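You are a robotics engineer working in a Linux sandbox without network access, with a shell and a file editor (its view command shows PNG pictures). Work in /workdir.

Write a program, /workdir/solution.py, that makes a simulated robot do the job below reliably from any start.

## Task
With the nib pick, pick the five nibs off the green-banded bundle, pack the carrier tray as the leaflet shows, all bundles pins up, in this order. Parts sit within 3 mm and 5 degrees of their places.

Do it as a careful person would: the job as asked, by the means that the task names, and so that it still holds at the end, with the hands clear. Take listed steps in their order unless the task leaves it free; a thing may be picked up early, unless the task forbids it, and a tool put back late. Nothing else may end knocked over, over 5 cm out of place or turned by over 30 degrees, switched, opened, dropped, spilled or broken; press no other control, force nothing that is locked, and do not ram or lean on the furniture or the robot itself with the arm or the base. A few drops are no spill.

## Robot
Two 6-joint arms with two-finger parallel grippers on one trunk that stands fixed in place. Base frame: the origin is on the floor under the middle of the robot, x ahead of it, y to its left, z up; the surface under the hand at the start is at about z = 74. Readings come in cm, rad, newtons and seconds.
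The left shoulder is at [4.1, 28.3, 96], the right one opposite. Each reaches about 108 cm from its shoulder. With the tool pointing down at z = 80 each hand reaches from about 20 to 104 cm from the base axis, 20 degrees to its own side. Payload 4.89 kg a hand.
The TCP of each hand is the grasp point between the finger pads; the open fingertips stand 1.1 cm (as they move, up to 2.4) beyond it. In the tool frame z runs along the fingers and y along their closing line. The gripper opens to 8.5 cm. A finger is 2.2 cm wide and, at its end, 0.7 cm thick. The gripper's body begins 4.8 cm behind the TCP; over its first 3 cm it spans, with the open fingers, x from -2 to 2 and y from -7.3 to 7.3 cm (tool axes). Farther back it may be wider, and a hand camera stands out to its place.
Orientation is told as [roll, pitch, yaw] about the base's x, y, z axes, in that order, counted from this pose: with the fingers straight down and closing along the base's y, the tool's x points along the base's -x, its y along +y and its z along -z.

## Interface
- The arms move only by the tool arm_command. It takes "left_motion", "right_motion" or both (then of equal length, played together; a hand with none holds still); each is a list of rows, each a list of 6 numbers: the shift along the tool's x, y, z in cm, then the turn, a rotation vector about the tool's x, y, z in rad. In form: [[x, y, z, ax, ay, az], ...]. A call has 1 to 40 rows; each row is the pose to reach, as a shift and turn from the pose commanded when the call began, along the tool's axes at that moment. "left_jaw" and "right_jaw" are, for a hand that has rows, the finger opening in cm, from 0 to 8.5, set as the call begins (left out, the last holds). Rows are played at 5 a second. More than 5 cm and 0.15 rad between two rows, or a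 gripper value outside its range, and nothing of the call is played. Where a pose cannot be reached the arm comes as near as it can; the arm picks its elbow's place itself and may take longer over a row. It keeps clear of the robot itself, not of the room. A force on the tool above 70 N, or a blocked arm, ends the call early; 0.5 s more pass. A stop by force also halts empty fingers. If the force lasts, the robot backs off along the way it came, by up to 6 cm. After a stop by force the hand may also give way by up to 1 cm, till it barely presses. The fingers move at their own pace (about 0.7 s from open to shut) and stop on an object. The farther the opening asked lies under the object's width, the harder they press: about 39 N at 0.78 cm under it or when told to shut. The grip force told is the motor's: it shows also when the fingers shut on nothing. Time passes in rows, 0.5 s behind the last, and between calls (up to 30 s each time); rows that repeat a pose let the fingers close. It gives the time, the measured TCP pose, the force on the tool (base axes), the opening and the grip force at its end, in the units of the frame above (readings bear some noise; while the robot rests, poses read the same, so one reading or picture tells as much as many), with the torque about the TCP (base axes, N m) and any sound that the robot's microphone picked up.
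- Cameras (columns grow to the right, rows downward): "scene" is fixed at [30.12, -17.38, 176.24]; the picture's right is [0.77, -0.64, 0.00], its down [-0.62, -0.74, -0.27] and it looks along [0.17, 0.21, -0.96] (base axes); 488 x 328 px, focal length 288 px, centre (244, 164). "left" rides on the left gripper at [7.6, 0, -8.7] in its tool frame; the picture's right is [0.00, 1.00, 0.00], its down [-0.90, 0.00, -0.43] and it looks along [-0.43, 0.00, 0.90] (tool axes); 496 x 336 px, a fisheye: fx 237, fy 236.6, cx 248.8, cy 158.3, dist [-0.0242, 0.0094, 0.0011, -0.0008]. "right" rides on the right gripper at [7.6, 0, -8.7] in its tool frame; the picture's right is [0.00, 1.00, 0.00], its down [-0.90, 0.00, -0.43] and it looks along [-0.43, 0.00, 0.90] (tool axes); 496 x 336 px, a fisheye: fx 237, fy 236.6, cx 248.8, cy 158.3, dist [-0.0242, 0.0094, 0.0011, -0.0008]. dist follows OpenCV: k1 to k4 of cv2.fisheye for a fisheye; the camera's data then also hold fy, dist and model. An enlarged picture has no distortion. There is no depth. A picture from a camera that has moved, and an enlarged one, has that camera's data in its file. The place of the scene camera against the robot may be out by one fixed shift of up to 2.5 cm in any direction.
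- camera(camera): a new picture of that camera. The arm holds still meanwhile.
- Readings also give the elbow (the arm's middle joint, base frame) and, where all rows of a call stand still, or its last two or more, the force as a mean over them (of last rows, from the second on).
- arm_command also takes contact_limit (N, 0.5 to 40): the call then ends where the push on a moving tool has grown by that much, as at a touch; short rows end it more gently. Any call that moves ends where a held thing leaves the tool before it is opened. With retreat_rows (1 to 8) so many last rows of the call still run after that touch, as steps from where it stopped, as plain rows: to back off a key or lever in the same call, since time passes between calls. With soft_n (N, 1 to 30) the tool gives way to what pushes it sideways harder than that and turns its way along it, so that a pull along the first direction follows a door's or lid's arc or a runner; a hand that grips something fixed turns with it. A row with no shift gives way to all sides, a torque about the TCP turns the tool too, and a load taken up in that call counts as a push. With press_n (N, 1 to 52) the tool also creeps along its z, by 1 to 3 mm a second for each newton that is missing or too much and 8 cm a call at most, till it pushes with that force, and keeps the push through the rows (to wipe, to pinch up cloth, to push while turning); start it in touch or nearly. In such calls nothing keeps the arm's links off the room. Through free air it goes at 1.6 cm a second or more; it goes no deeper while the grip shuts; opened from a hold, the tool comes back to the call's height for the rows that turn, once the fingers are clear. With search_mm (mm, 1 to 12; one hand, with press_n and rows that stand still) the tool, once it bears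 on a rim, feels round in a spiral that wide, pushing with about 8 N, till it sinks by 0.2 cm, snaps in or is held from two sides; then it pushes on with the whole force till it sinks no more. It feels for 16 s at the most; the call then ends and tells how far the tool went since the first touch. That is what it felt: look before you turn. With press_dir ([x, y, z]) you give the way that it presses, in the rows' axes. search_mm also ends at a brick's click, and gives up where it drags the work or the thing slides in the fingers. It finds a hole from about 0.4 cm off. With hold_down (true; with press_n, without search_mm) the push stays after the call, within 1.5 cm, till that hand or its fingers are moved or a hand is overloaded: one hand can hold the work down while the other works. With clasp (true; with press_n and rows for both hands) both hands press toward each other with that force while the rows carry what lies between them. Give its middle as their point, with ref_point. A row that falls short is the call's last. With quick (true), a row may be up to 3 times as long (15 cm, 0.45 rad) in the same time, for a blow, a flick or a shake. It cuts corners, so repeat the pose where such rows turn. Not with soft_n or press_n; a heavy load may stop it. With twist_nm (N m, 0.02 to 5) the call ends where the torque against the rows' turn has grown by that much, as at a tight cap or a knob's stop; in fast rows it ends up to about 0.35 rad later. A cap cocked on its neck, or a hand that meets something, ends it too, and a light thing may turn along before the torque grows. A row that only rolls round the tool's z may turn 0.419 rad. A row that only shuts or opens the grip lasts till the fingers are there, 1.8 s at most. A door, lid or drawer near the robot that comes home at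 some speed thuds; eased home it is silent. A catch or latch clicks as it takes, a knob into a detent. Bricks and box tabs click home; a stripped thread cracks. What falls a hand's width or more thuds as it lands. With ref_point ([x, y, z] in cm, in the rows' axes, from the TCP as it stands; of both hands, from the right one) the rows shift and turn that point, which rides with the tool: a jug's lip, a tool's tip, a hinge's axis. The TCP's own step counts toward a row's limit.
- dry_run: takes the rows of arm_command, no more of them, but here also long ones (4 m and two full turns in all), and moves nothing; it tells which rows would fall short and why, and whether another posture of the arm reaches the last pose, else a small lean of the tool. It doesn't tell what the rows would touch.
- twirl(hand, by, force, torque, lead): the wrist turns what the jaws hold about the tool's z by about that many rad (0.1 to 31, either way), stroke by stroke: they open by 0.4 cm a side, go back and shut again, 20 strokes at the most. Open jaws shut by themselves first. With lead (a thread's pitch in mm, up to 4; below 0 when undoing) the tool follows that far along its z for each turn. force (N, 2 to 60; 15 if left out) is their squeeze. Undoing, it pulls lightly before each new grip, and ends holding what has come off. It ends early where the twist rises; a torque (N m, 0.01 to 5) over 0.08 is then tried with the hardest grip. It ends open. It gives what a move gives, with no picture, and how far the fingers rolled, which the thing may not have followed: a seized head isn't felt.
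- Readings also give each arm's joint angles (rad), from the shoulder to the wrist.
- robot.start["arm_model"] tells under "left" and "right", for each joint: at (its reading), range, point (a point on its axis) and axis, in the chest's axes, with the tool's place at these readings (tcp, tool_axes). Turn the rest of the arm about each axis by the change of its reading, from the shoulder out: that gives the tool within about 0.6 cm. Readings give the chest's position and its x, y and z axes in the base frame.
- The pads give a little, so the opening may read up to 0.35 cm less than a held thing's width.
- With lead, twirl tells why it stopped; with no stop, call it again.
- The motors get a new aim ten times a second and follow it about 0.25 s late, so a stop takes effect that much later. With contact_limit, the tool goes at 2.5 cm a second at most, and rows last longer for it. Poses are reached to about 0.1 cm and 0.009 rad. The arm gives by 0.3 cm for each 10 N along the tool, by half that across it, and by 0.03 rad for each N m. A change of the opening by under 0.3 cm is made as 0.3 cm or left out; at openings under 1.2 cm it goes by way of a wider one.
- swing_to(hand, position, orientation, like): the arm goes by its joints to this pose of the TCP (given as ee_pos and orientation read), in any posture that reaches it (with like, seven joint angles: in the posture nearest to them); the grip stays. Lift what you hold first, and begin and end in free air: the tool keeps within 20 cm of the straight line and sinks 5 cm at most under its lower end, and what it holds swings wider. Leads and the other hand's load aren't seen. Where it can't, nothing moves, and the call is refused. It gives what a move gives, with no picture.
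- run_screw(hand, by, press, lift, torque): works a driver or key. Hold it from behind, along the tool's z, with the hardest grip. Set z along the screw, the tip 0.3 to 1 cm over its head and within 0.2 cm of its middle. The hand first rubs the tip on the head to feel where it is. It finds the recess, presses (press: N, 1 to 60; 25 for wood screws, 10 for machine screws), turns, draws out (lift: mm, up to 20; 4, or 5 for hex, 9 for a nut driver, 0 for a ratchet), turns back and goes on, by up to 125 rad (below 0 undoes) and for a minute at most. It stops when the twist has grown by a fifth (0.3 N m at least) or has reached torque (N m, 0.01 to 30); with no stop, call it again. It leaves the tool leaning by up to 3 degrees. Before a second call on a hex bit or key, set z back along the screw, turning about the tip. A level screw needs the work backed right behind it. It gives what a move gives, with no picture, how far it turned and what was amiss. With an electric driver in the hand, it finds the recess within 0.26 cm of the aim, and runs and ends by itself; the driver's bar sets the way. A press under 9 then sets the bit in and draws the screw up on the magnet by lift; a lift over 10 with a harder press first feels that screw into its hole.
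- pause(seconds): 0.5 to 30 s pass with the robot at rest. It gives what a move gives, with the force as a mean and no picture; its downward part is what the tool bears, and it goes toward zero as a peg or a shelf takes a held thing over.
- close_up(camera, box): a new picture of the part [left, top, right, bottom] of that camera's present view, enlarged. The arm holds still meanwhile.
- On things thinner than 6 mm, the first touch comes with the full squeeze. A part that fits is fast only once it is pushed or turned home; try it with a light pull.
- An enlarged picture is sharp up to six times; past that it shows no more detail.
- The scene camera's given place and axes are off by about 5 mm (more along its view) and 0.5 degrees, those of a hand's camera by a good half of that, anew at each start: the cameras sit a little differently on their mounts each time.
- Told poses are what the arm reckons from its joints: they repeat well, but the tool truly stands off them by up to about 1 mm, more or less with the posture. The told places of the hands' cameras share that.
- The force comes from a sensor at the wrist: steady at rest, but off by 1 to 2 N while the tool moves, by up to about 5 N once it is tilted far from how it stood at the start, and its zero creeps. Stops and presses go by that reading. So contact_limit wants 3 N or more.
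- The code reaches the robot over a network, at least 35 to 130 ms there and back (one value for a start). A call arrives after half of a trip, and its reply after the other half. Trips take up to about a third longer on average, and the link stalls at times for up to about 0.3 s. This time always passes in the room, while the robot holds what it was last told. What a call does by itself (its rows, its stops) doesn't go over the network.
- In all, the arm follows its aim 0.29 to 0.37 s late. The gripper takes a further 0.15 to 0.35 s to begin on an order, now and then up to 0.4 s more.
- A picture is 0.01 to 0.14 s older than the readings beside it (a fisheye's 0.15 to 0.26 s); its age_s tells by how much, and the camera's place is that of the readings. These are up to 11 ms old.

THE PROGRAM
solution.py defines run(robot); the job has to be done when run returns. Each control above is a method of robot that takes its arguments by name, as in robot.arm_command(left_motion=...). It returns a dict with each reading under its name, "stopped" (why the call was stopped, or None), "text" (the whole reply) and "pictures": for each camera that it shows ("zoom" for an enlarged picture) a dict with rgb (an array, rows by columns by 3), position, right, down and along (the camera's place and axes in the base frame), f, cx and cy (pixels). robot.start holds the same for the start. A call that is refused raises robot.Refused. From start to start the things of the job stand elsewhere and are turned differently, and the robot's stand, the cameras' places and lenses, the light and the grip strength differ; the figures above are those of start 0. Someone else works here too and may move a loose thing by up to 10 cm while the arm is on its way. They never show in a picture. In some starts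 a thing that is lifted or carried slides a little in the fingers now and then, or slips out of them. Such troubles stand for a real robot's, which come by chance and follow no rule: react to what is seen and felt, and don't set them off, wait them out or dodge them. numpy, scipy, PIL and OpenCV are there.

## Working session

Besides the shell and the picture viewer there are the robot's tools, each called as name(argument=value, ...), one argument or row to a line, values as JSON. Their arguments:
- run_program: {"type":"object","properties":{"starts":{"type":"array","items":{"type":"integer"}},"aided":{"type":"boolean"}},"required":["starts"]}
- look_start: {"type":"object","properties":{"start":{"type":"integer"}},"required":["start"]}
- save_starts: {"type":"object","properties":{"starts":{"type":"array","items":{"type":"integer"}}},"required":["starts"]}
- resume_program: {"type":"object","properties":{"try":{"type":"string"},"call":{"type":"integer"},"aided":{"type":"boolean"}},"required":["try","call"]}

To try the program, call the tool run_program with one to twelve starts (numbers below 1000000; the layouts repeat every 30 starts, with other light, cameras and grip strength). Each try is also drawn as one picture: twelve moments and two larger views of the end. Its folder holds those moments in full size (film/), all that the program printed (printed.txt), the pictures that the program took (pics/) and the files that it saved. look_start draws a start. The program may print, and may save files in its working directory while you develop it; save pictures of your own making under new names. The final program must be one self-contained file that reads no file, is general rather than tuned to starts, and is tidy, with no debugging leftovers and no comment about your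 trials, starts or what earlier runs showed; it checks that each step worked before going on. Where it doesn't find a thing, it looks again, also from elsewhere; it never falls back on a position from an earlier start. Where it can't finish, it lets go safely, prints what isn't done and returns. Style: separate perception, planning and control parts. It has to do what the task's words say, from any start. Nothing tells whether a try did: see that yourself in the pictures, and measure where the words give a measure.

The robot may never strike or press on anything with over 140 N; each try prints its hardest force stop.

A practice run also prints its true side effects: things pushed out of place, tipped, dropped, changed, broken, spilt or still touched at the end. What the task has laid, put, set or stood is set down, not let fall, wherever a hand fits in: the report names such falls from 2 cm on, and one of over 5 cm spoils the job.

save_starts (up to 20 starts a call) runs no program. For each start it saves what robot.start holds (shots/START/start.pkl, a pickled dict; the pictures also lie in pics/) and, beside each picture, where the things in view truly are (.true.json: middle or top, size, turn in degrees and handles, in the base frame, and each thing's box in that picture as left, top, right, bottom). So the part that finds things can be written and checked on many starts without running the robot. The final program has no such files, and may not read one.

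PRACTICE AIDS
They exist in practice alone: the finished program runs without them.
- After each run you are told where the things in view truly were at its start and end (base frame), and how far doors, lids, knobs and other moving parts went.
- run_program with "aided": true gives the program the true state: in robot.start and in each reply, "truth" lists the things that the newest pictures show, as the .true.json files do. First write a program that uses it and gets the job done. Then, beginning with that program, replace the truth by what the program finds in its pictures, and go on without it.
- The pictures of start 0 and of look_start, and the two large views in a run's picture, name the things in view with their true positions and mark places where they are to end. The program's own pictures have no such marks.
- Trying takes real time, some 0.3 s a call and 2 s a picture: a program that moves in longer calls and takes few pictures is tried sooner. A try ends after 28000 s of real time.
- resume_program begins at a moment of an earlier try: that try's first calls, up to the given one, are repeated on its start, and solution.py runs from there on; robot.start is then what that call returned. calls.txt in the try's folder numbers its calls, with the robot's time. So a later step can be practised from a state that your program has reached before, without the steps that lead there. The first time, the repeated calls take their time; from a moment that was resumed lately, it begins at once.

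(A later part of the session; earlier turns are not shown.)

View /workdir/tmp/v.png

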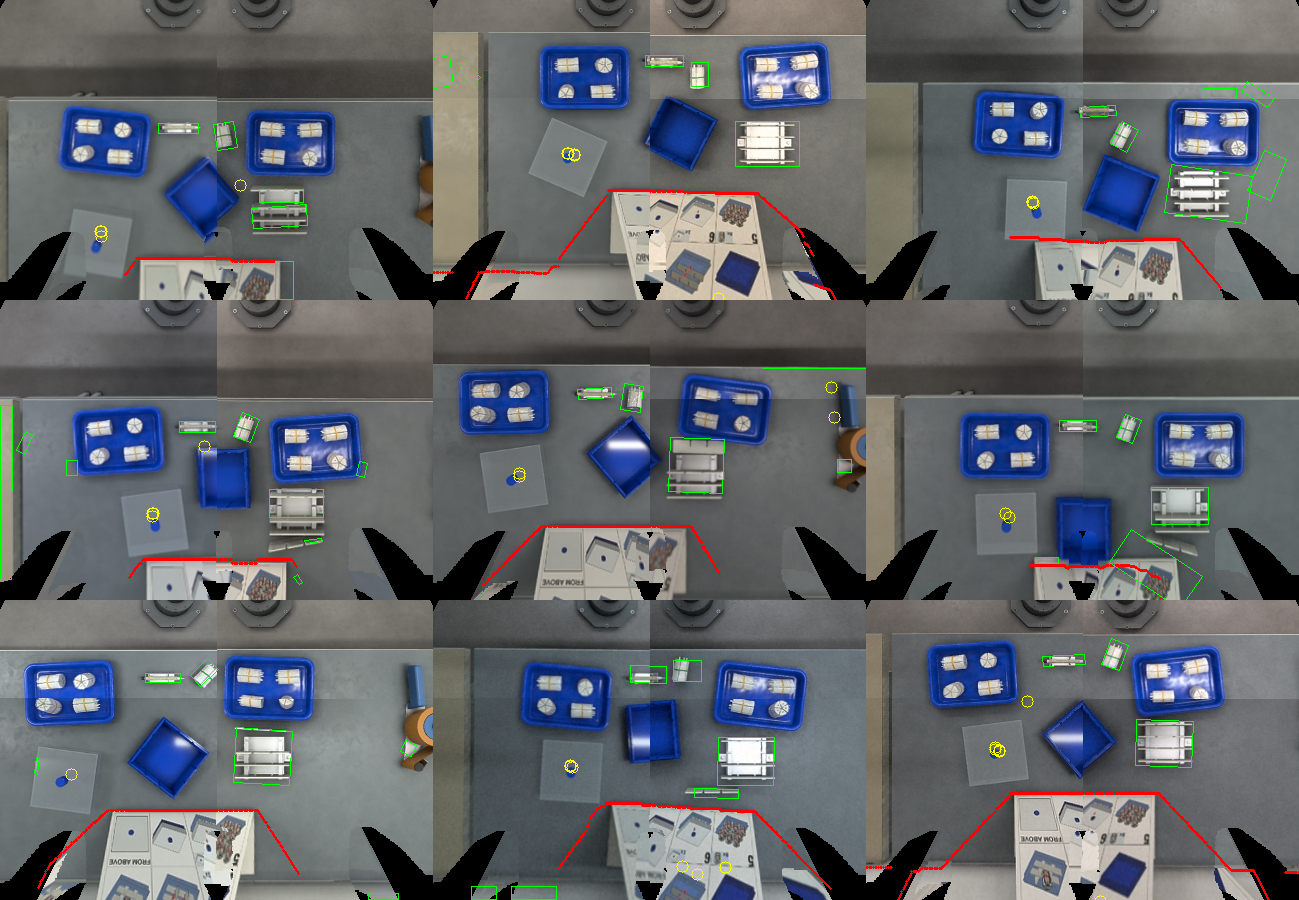

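```bash
cd /workdir && wc -l src/*.py && cat build.sh && cat tmp/debug_head.py
```

```text
   124 src/a_geom.py
    85 src/b_kin.py
    59 src/b_parts.py
   100 src/c_view.py
   111 src/d_fit.py
   156 src/e_blue.py
   190 src/f_bundle.py
   101 src/g_divider.py
    93 src/h_pick.py
    66 src/i_refit.py
   169 src/j_room.py
   243 src/k_plan.py
   155 src/m_ctl.py
   150 src/n_scout.py
   286 src/p_job.py
  2088 total
#!/bin/sh
# build.sh debug [extra.py] | final
cd /workdir
if [ "$1" = final ]; then cat src/[a-y]_*.py | grep -vE '^\s*log(_[a-z]+)?\(' > solution.py
else cat src/[a-y]_*.py tmp/debug_head.py $2 > solution.py; fi
python3 -c "import ast;ast.parse(open('solution.py').read())" && wc -l solution.py


# debugging aids
import pickle, traceback, time, os
np.set_printoptions(precision=3, suppress=True, linewidth=170)
STATE = dict(t=0, calls=0, views=0, truth=[])
NAMES = {"bundle": "picked tube bundle", "green bundle": "green-banded bundle", "divider": "slotted divider", "pick": "nib pick", "hood": "dust hood", "tray": "carrier tray"}
def log(*a): print(f"[{STATE['t']:.0f}s c{STATE['calls']} v{STATE['views']}]", *a)
def log_trace():
    tb = traceback.extract_tb(__import__("sys").exc_info()[2]); log("  at", " > ".join(f"{f.name}:{f.lineno}" for f in tb))
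def log_reply(hand, reply, stopped, miss):
    STATE['t'] = reply['t']; STATE['calls'] += 1
    extra = [l for l in reply['text'].split('\n') if l and not l.startswith(('left_', 'right_', 'chest', 't:'))]
    if stopped or (extra and any(k in ' '.join(extra).lower() for k in ('sound', 'thud', 'click'))):
        log("   reply", hand.name, stopped and stopped.replace("the force on the tool changed by as much as was asked; the commanded pose now lies on the row's line, as far along as the tool got", "CONTACT"), miss[:3], hand.force, hand.gap, ' | '.join(extra)[:260] if stopped == 'fell short' or not stopped else [e for e in extra if 'ound' in e])
def log_view(hand, v):
    STATE['calls'] += 1; STATE['views'] += 1
    d = dict(v.__dict__); d['rgb'] = cv2.imencode('.png', v.rgb.astype(np.uint8))[1]
    for k in ('told', 'eye', 'tool'): d[k] = (d[k].p, d[k].R)
    d['blocked'] = np.packbits(v.blocked); d['gap'] = hand.gap
    d['truth'] = STATE['truth'] = hand.robot.last.get('truth') or []
    d['things'] = [(t.kind, t.pose.p, t.pose.R, t.lost, t.seat is not None, t is hand.load) for t in hand.bench.things]
    d['held'] = (hand.held.p, hand.held.R) if hand.load else None
    pickle.dump(d, open(f"v{STATE['views']:03d}.pkl", 'wb'))
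def log_change(thing, pose):
    tw = thing.pose.twist_to(pose); mid = pose([0, 0, 3.39]) if thing.kind in BUNDLES else pose.p
    T = [t for t in STATE['truth'] if t['name'] == NAMES[thing.kind]]; s = ''
    if T:
        t = min(T, key=lambda t: np.linalg.norm(np.array(t['centre']) - mid))
        s = f"vs truth {(mid - t['centre']).round(2)} yaw {np.degrees(pose.yaw):.1f}/{t['yaw']} tilt {np.degrees(np.arccos(min(1, abs(pose.R[2, 2])))):.1f}/{t.get('tilt')}"
    log("  seen", thing.kind, mid.round(2), "change", (pose.p - thing.pose.p).round(2), np.degrees(tw[3:]).round(1), s)
class Spy:
    def __init__(self, robot): self._r, self.last = robot, {}
    def __getattr__(self, n):
        a = getattr(self._r, n)
        if n in ('close_up', 'camera'):
            def f(**k):
                self.last = a(**k); return self.last
            return f
        return a
_run = run
def run(robot):
    t0 = time.time(); _run(Spy(robot)); log("real", round(time.time() - t0), "cpu", round(time.process_time()))
```

```bash
cd /workdir && cat src/a_geom.py src/b_parts.py src/p_job.py
```

```text
import copy
import functools
import itertools

import numpy as np
import cv2
from scipy import ndimage
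from scipy.optimize import least_squares
from scipy.spatial.transform import Rotation

HANDS = ("left", "right")
OTHER = {"left": "right", "right": "left"}
SIDE = {"left": 1.0, "right": -1.0}
UP = np.array([0.0, 0.0, 1.0])
TABLE = 74.0
HALF_TURN = np.diag([1.0, -1.0, -1.0])
TOOL_DOWN = np.diag([-1.0, 1.0, -1.0])
CAMERA_AT = np.array([7.6, 0.0, -8.7])
CAMERA_AXIS = np.array([-0.43, 0.0, 0.903])


class Trouble(Exception):
    """A step did not work."""


class Lost(Trouble):
    """A thing is no longer where it was."""

    def __init__(self, thing, reason):
        super().__init__(reason)
        self.thing = thing


# ---------------------------------------------------------------- geometry

def unit(v):
    v = np.asarray(v, float)
    return v / np.linalg.norm(v)


def turn(vector):
    return Rotation.from_rotvec(vector).as_matrix()


def turn_vector(matrix):
    return Rotation.from_matrix(matrix).as_rotvec()


def about_z(angle):
    return turn([0.0, 0.0, angle])


def heading(angle):
    return np.array([np.cos(angle), np.sin(angle), 0.0])


def bearing(v):
    return float(np.arctan2(v[1], v[0]))


def wrap(angle, period=2 * np.pi):
    return (angle + period / 2) % period - period / 2


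class Pose:
    """A rigid frame: origin p and axes R (as columns)."""

    def __init__(self, p=(0.0, 0.0, 0.0), R=None):
        self.p = np.array(p, float)
        self.R = np.eye(3) if R is None else np.array(R, float)

    def __matmul__(self, other):
        return Pose(self.p + self.R @ other.p, self.R @ other.R)

    def __call__(self, points):
        return np.asarray(points, float) @ self.R.T + self.p

    def inverse(self):
        return Pose(-self.R.T @ self.p, self.R.T)

    def local(self, points):
        return (np.asarray(points, float) - self.p) @ self.R

    def shifted(self, shift):
        return Pose(self.p + shift, self.R)

    def nudged(self, twist):
        """The frame after a shift and a turn along its own axes."""
        return self @ Pose(twist[:3], turn(twist[3:]))

    def twist_to(self, other):
        step = self.inverse() @ other
        return np.r_[step.p, turn_vector(step.R)]

    def blend(self, other, share):
        return self.nudged(self.twist_to(other) * share)

    @property
    def yaw(self):
        return bearing(self.R[:, 0])


def upright(pose):
    """Whether a frame's z points up: a bundle's pins, or a divider's slots."""
    return pose.R[2, 2] > 0.7


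def lying(pose):
    return abs(pose.R[2, 2]) < 0.7


def apart(a, b):
    """The level distance between two points."""
    return float(np.hypot(a[0] - b[0], a[1] - b[1]))


def pose_distance(a, b):
    """How far two poses lie apart, with 0.1 rad counted as 1 cm."""
    return float(np.linalg.norm(a.twist_to(b) * [1, 1, 1, 10, 10, 10]))


def tool_axes(yaw, pitch=0.0):
    """Tool pointing down, camera looking toward `yaw`; pitch > 0 swings the fingers that way."""
    return about_z(yaw) @ turn([0.0, -pitch, 0.0]) @ TOOL_DOWN


# ------------------------------------------------------------------- shapes

def box(half_x, half_y, low, high, x=0.0, y=0.0):
    return np.array([[x + sx * half_x, y + sy * half_y, z]
                     for z in (low, high) for sx in (-1, 1) for sy in (-1, 1)])


def ring(radius, z, count=24):
    angles = np.arange(count) * 2 * np.pi / count
    return np.column_stack([radius * np.cos(angles), radius * np.sin(angles), np.full(count, z)])


def cylinder(radius, low, high):
    return np.vstack([ring(radius, low), ring(radius, high)])


def rounded(half_x, half_y, radius, z):
    return np.vstack([ring(radius, z, 16) + [sx * (half_x - radius), sy * (half_y - radius), 0]
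                      for sx in (-1, 1) for sy in (-1, 1)])


def fingertip(gap):
    """How far the fingertips stand beyond the TCP at an opening."""
    return -3.29 + np.sqrt(32.5 - (gap / 2 - 0.6) ** 2)


def gripper_solids(gap):
    """Fingers, links and palm as convex solids in the tool frame."""
    half, tip, knuckle = gap / 2, fingertip(gap), 6.3 + gap / 7.5
    finger = [(half, tip), (half + 0.7, tip), (half + 1.25, tip - 0.7), (half + 1.25, tip - 4.1), (half, tip - 4.1)]
    links = [(half - 0.05, tip - 3.9), (half + 3.1, tip - 4.3), (knuckle, -6.5), (knuckle, -9.3), (0.2, -8.0)]
    palm = [(0, -4.8), (2.0, -4.9), (4.1, -8.0), (0, -9.5)]
    return [np.array([[x, side * y, z] for y, z in profile for x in (-depth, depth)])
            for profile, depth in ((finger, 1.1), (links, 1.9), (palm, 2.0)) for side in (-1, 1)]


TRAY_PARTS = [box(7.95, 7.95, 0, 2.85), box(8.4, 8.4, 2.85, 3.23), box(7.86, 7.86, 3.23, 4.35)]
TRAY_FLOOR, TRAY_RIM, TRAY_LEDGE, CELL = 0.4, 4.35, 3.23, 5.0
BIN_HALF, BIN_RIM, BIN_FLOOR = np.array([9.55, 13.08]), 2.2, 0.3
BIN_PARTS = [np.vstack([rounded(*BIN_HALF, 3.0, 1.69), rounded(*BIN_HALF - 0.2, 2.8, BIN_RIM)])]

BUNDLE_RADIUS, CAP, BAND, CORE, RIM, PINS, PIN_CIRCLE = 2.05, 0.85, 2.95, 5.68, 6.0, 6.77, 1.14
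BUNDLES = ("bundle", "green bundle")
FIFTH = 2 * np.pi / 5
WEDGE = np.array([[0.24, 0], [1.65, -1.02], [1.81, -0.5], [1.86, 0], [1.81, 0.5], [1.65, 1.02]])
WEDGES = [np.column_stack([WEDGE, np.full(len(WEDGE), CORE)]) @ about_z(k * FIFTH).T for k in range(5)]

DIVIDER_HALF, DIVIDER_HEIGHT, DIVIDER_THICK, SLOT = 7.6, 3.8, 0.3, 2.5
RACK_FLOOR = 0.4

PICK_RADIUS, PICK_REST, NEEDLE = 0.55, 1.7, 6.45
PICK_TAPE = cylinder(0.574, -4.74, 4.15)[:, [2, 0, 1]]
HOOD_HALF, HOOD_ROOF, KNOB_TOP, KNOB_RADIUS = 8.35, 4.22, 6.5, 1.28
KNOB_PARTS = [cylinder(KNOB_RADIUS, HOOD_ROOF, KNOB_TOP)]
PICK_CONE = np.vstack([ring(0.475, 4.15), ring(0.406, 4.94), ring(0.208, 5.62)])[:, [2, 0, 1]]
RIM_OFFSET = 0.095
NIBS = np.array([heading(k * FIFTH) * 1.13 - UP * 0.14 for k in range(5)])


# ----------------------------------------------------------- control: the job

class Job:
    """The steps of the task, each checked, and tried again where it failed."""

    ATTEMPTS = 6
    TOLERANCE = 0.25
    HOVER = {"bundle": 8.2, "green bundle": 8.2, "divider": 5.6, "hood": 5.4}
    SUNK = {"bundle": 1.5, "green bundle": 1.5, "divider": 1.2, "hood": 0.6}  # what stops lower than this is in its seat

    def __init__(self, robot):
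        self.bench = Bench()
        self.hands = {name: Hand(robot, name, self.bench) for name in HANDS}
        for name, hand in self.hands.items():
            hand.partner = self.hands[OTHER[name]]
        self.arms = {name: hand.arm for name, hand in self.hands.items()}
        self.scout = Scout(self.hands, self.bench)
        self.nibs_off, self.quarter = False, 0

    def steps(self):
        return ([("look over the bench", self.scout.survey), ("pick the nibs off the green bundle", self.pick_nibs)]
                + [(f"fit divider {index + 1}", functools.partial(self.pack_divider, index)) for index in range(4)]
                + [("put the green bundle in the middle", self.pack_green), ("pack the eight other bundles", self.pack_bundles),
                   ("fit the hood", self.fit_hood)])

    def run(self):
        steps = self.steps()
        while steps and self.persist(*steps[0]):
            steps.pop(0)
        self.withdraw()
        print("Not done: " + "; ".join(name for name, _ in steps) if steps else "The job is done.")

    def persist(self, name, step):
        """Tries a step till it works; each new try begins with empty hands and everything found again."""
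        log("STEP", name)
        failures, packed = 0, self.packed()
        while failures < self.ATTEMPTS:
            try:
                self.restore_order()
                step()
                return True
            except Trouble as trouble:
                print(f"Could not yet {name}: {trouble}.")
                log_trace()
                if isinstance(trouble, Lost):
                    trouble.thing.lost, trouble.thing.seat = True, None
                failures = 1 if self.packed() > packed else failures + 1
                packed = max(packed, self.packed())
        return False

    def packed(self):
        return sum(bool(thing.seat) for thing in self.bench.things)

    def restore_order(self):
        for hand in reversed(self.hands.values()):
            if hand.load:
                self.put_down(hand)
        for thing in list(self.bench.things):
            if thing.lost:
                self.scout.find(thing.kind)

    def withdraw(self):
        for hand in reversed(self.hands.values()):
            for action in (lambda: hand.load and self.put_down(hand), lambda: hand.load or hand.park()):
                try:
                    action()
                except Trouble as trouble:
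                    print(f"While withdrawing the {hand.name} hand: {trouble}.")

    # Taking and putting

    def take(self, hand, thing, grasps):
        """Grips a thing after a close look at it, and lifts it."""
        for _ in range(3):
            options = workable_grasps(hand.arm, self.bench, thing, grasps)
            if not options:
                raise Lost(thing, f"the {hand.name} hand has no way to grasp the {thing.kind}")
            planned, opening = options[0]
            log("take", thing.kind, thing.middle, planned.p, planned.R[:, 2], opening)
            hand.travel(hand.arm.within(backed(planned, STAND_OFF)), jaw=opening)
            self.scout.confirm(hand.zoom(thing.middle, 11 if thing.kind in BUNDLES else 26), thing)
            tool = nearest_grasp(grasps(thing.pose), planned)
            if tool and pose_distance(tool, planned) < 0.8:
                break
        else:
            raise Lost(thing, f"the {thing.kind} does not stay put")
        hand.move(hand.arm.within(backed(tool, STAND_OFF - 0.5)), rest=0)
        if hand.creep(tool, 7):
            hand.move(hand.arm.within(backed(tool, STAND_OFF)), step=2.0, touching=True)
            raise Lost(thing, f"the fingers met something on their way to the {thing.kind}")
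        hand.grip(thing)
        hand.move(hand.aim.shifted(UP * (0.4 if thing.kind == "tray" else 2.5)), step=0.8, rest=0, touching=True)

    def set_down(self, hand, pose):
        """Sets the load down at a pose on the bench."""
        thing, tool = hand.load, pose @ hand.held.inverse()
        hand.travel(hand.arm.within(tool.shifted(UP * 3)))
        height = hand.lower(tool, 15 if thing.kind == "divider" else 4)
        log("set down", thing.kind, pose.p, round(height, 2))
        if height > 1.2:
            hand.shift(UP * 3, touching=True)
            raise Trouble(f"something is in the way of setting the {thing.kind} down")
        hand.let_go(OPENINGS[thing.kind][0])
        thing.pose = Pose([*thing.pose.p[:2], pose.p[2]], pose.R)

    def put_down(self, hand, keep_off=()):
        """Frees a hand: the pick goes on its rest, anything else is stood where there is room."""
        thing = hand.load
        if thing.kind == "tray":
            hand.lower(hand.aim.shifted(UP * (TABLE - thing.pose.p[2])), 4)
            hand.let_go(OPENINGS["tray"][0])
            return self.bench.move_tray(Pose([*thing.pose.p[:2], TABLE], about_z(thing.pose.yaw)))
        if thing.kind == "pick":
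            pose = self.bench.one("rest").pose.shifted(UP * PICK_REST)
        else:
            pose = standing_place(hand.arm, self.bench, thing, hand.held, thing.middle, keep_off)
        if pose is None:
            raise Trouble(f"there is no room to stand the {thing.kind}")
        self.set_down(hand, pose)

    def seat(self, hand, seat):
        """Lowers the load into its seat in the tray, lets go, and checks how it sits."""
        thing, tray = hand.load, self.bench.one("tray")
        option = self.hover(hand, seat)
        tool = tray.pose @ option @ hand.held.inverse()
        height = hand.lower(tool, 6 if thing.kind == "divider" else 4)
        log("lowered", thing.kind, round(height, 2), hand.force)
        if height > self.SUNK[thing.kind]:
            hand.move(hand.arm.within(tool.shifted(UP * self.HOVER[thing.kind])), step=1.0, touching=True)
            raise Trouble(f"the {thing.kind} does not go into its place")
        hand.let_go(CELL_OPENING if thing.kind in BUNDLES else OPENINGS[thing.kind][0])
        thing.seat, thing.pose = option, tray.pose @ option
        hand.move(hand.arm.within(hand.aim.shifted(UP * 3)), jaw=8.5)
        self.scout.confirm(hand.zoom(tray.pose.p + UP * 3, 26), tray)
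        self.scout.confirm(hand.zoom(thing.middle, 11 if thing.kind in BUNDLES else 26), thing)
        log("misfit", thing.kind, self.misfit(thing))

    def misfit(self, thing):
        return apart(thing.pose.p, self.bench.one("tray").pose(thing.seat.p))

    def hover(self, hand, seat):
        """Brings the load over its seat, by what the hand's camera shows of both; gives the seat as it will be taken."""
        thing, tray = hand.load, self.bench.one("tray")
        option = easiest_seat(hand.arm, self.bench, thing.kind, seat, hand.held)
        if option is None:
            raise Trouble(f"the {hand.name} hand cannot reach the place of the {thing.kind}")
        over = lambda: hand.arm.within(tray.pose @ option.shifted(UP * self.HOVER[thing.kind]) @ hand.held.inverse())
        hand.travel(over())
        for _ in range(3):
            self.scout.confirm_load(hand, hand.zoom(thing.middle, 9 if thing.kind in BUNDLES else 24))
            self.scout.confirm(hand.zoom(tray.pose.p + UP * 3, 26), tray)
            change = apart(hand.aim.p, over().p)
            hand.move(over(), step=1.0)
            if change < 0.5:
                break
        return option

    # The nibs

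    def pick_nibs(self):
        left, right = self.hands["left"], self.hands["right"]
        green, pick = self.bench.one("green bundle"), self.bench.one("pick")
        if self.nibs_off:
            return
        self.take(left, green, leaning_grasps)
        showing = showing_pose(self.bench, left.held) @ left.held.inverse()
        left.travel(showing.shifted([0, 14, 0]))
        self.take(right, pick, pick_grasps)
        cap = showing @ left.held @ Pose(R=HALF_TURN)
        right.travel(needle_at(cap([0, 0, 6]), right.held))
        left.move(showing, step=2.0)
        try:
            self.clear_cap(right, cap)
            self.nibs_off = True
        finally:
            right.shift(CAP_NORMAL * 4, touching=True)
            left.shift([0, 14, 0], touching=True)
        self.scout.confirm_load(right, right.zoom(pick.middle, 14))
        self.put_down(right)
        goal = next(self.tray_goals([green]), None)
        tray = self.bench.one("tray").pose
        self.put_down(left, [tray.blend(goal, share).p for share in (0.5, 1.0)] if goal else ())

    def clear_cap(self, hand, cap):
        """Scrapes at the nibs till the pictures show none."""
        tries = np.zeros(len(NIBS), int)
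        while tries.max() <= 5:
            views = []
            for side in (-1, 1):
                hand.move(needle_at(cap.p + CAP_NORMAL * 2 + [3 * side, 0, -1.5], hand.held), step=2.0)
                views.append(hand.zoom(cap.p, 6.5))
            cap = find_cap(views, cap, 1.0)
            if cap is None:
                raise Trouble("the cap of the green bundle does not show")
            reliefs = np.array([np.mean([nib_relief(view, nib) for view in views]) for nib in cap(NIBS)])
            log("cap", cap.p, "reliefs", reliefs)
            present = np.flatnonzero(reliefs > 2.5)
            if not len(present):
                return
            index = present[tries[present].argmin()]
            self.scout.confirm_load(hand, hand.zoom(hand.load.middle, 14))
            self.scrape(hand, cap(NIBS[index]), cap.R[:, 2], tries[index])
            tries[index] += 1
        raise Trouble("a nib does not come off")

    def scrape(self, hand, nib, normal, attempt):
        """Feels for the floor of the recess beside a nib, then draws the needle through the nib."""
        across = unit(np.cross(UP, normal))
        way = across * (-1) ** attempt
        nib = nib + np.cross(normal, across) * (0, 0, 0.08, -0.08, 0.15, -0.15)[attempt]
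        at = lambda aside, out: needle_at(nib + way * aside + normal * out, hand.held)
        hand.follow([at(-0.33, 1.2), at(-0.33, 0.5)], step=1.0, rest=4)
        resting = hand.partner.force
        for out in np.arange(0.15, -0.6, -0.05):
            hand.play([at(-0.33, out)] * 3, touching=True)
            if (resting - hand.partner.force) @ normal > 1.0:
                break
        log("floor at", round(out, 2), hand.partner.force - resting)
        hand.move(at(0.35, out), step=0.08, touching=True)
        log("swept", hand.partner.force - resting)
        hand.move(at(0.3, 1.2), step=0.5, rest=0, touching=True)

    # Packing

    def tray_goals(self, without):
        """Where the tray may be slid to, if its places are not all in reach."""
        if tray_slack(self.arms, self.bench, self.bench.one("tray").pose) < 0:
            yield from tray_moves(self.arms, self.bench, without)

    def bring_tray(self):
        bench, tray = self.bench, self.bench.one("tray")
        for goal in itertools.islice(self.tray_goals([]), 8):
            for hand in self.hands.values():
                grasps = functools.partial(sliding_grasps, hand.arm, bench, goal)
                if workable_grasps(hand.arm, bench, tray, grasps):
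                    log("tray goal", goal.p, np.degrees(wrap(goal.yaw - tray.pose.yaw)))
                    self.take(hand, tray, grasps)
                    hand.move(goal.shifted(UP * 0.4) @ hand.held.inverse(), step=1.0, contact_limit=12, touching=True)
                    self.put_down(hand)
                    return self.scout.confirm(self.scout.look(tray.pose.p, hand=hand), tray)

    def pack_divider(self, index):
        hand, seat = self.hands["left"], divider_seats(self.quarter)[index]
        loose = [thing for thing in self.bench.all("divider") if not thing.seat]
        if len(loose) < 4 - index:
            return
        self.bring_tray()
        fitting = [thing for thing in loose if not lying(thing.pose) and upright(thing.pose) == upright(seat)]
        if not fitting:
            raise Trouble("no divider stands the right way up")
        self.take(hand, max(fitting, key=lambda thing: hand.arm.slack(thing.middle)), divider_grasps)
        self.seat(hand, seat)

    def pack_bundle(self, hand, thing, cell):
        if not upright(thing.pose):
            self.take(hand, thing, leaning_grasps)
            self.put_down(hand)
        self.take(hand, thing, top_grasps)
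        self.seat(hand, Pose(cell))

    def pack_green(self):
        green = self.bench.one("green bundle")
        if not green.seat:
            self.pack_bundle(self.scout.hand_for(green.middle), green, MIDDLE_CELL)

    def pack_bundles(self):
        bench, tray = self.bench, self.bench.one("tray")
        while loose := [thing for thing in bench.all("bundle") if not thing.seat]:
            thing = min(loose, key=lambda thing: (thing.middle[1] < bench.middle_line(), not upright(thing.pose)))
            hand = self.scout.hand_for(thing.middle)
            cells = [cell for cell in CELLS if not any(other.seat and apart(other.seat.p, cell) < 1 for other in bench.all("bundle"))]
            cell = max(cells, key=lambda cell: hand.arm.slack(tray.pose(cell)) - hand.partner.arm.slack(tray.pose(cell)))
            self.pack_bundle(hand, thing, cell)

    def fit_hood(self):
        hood = self.bench.one("hood")
        if not hood.seat:
            hand = self.scout.hand_for(hood.middle)
            self.take(hand, hood, knob_grasps)
            self.seat(hand, HOOD_SEAT)


def run(robot):
    Job(robot).run()
```

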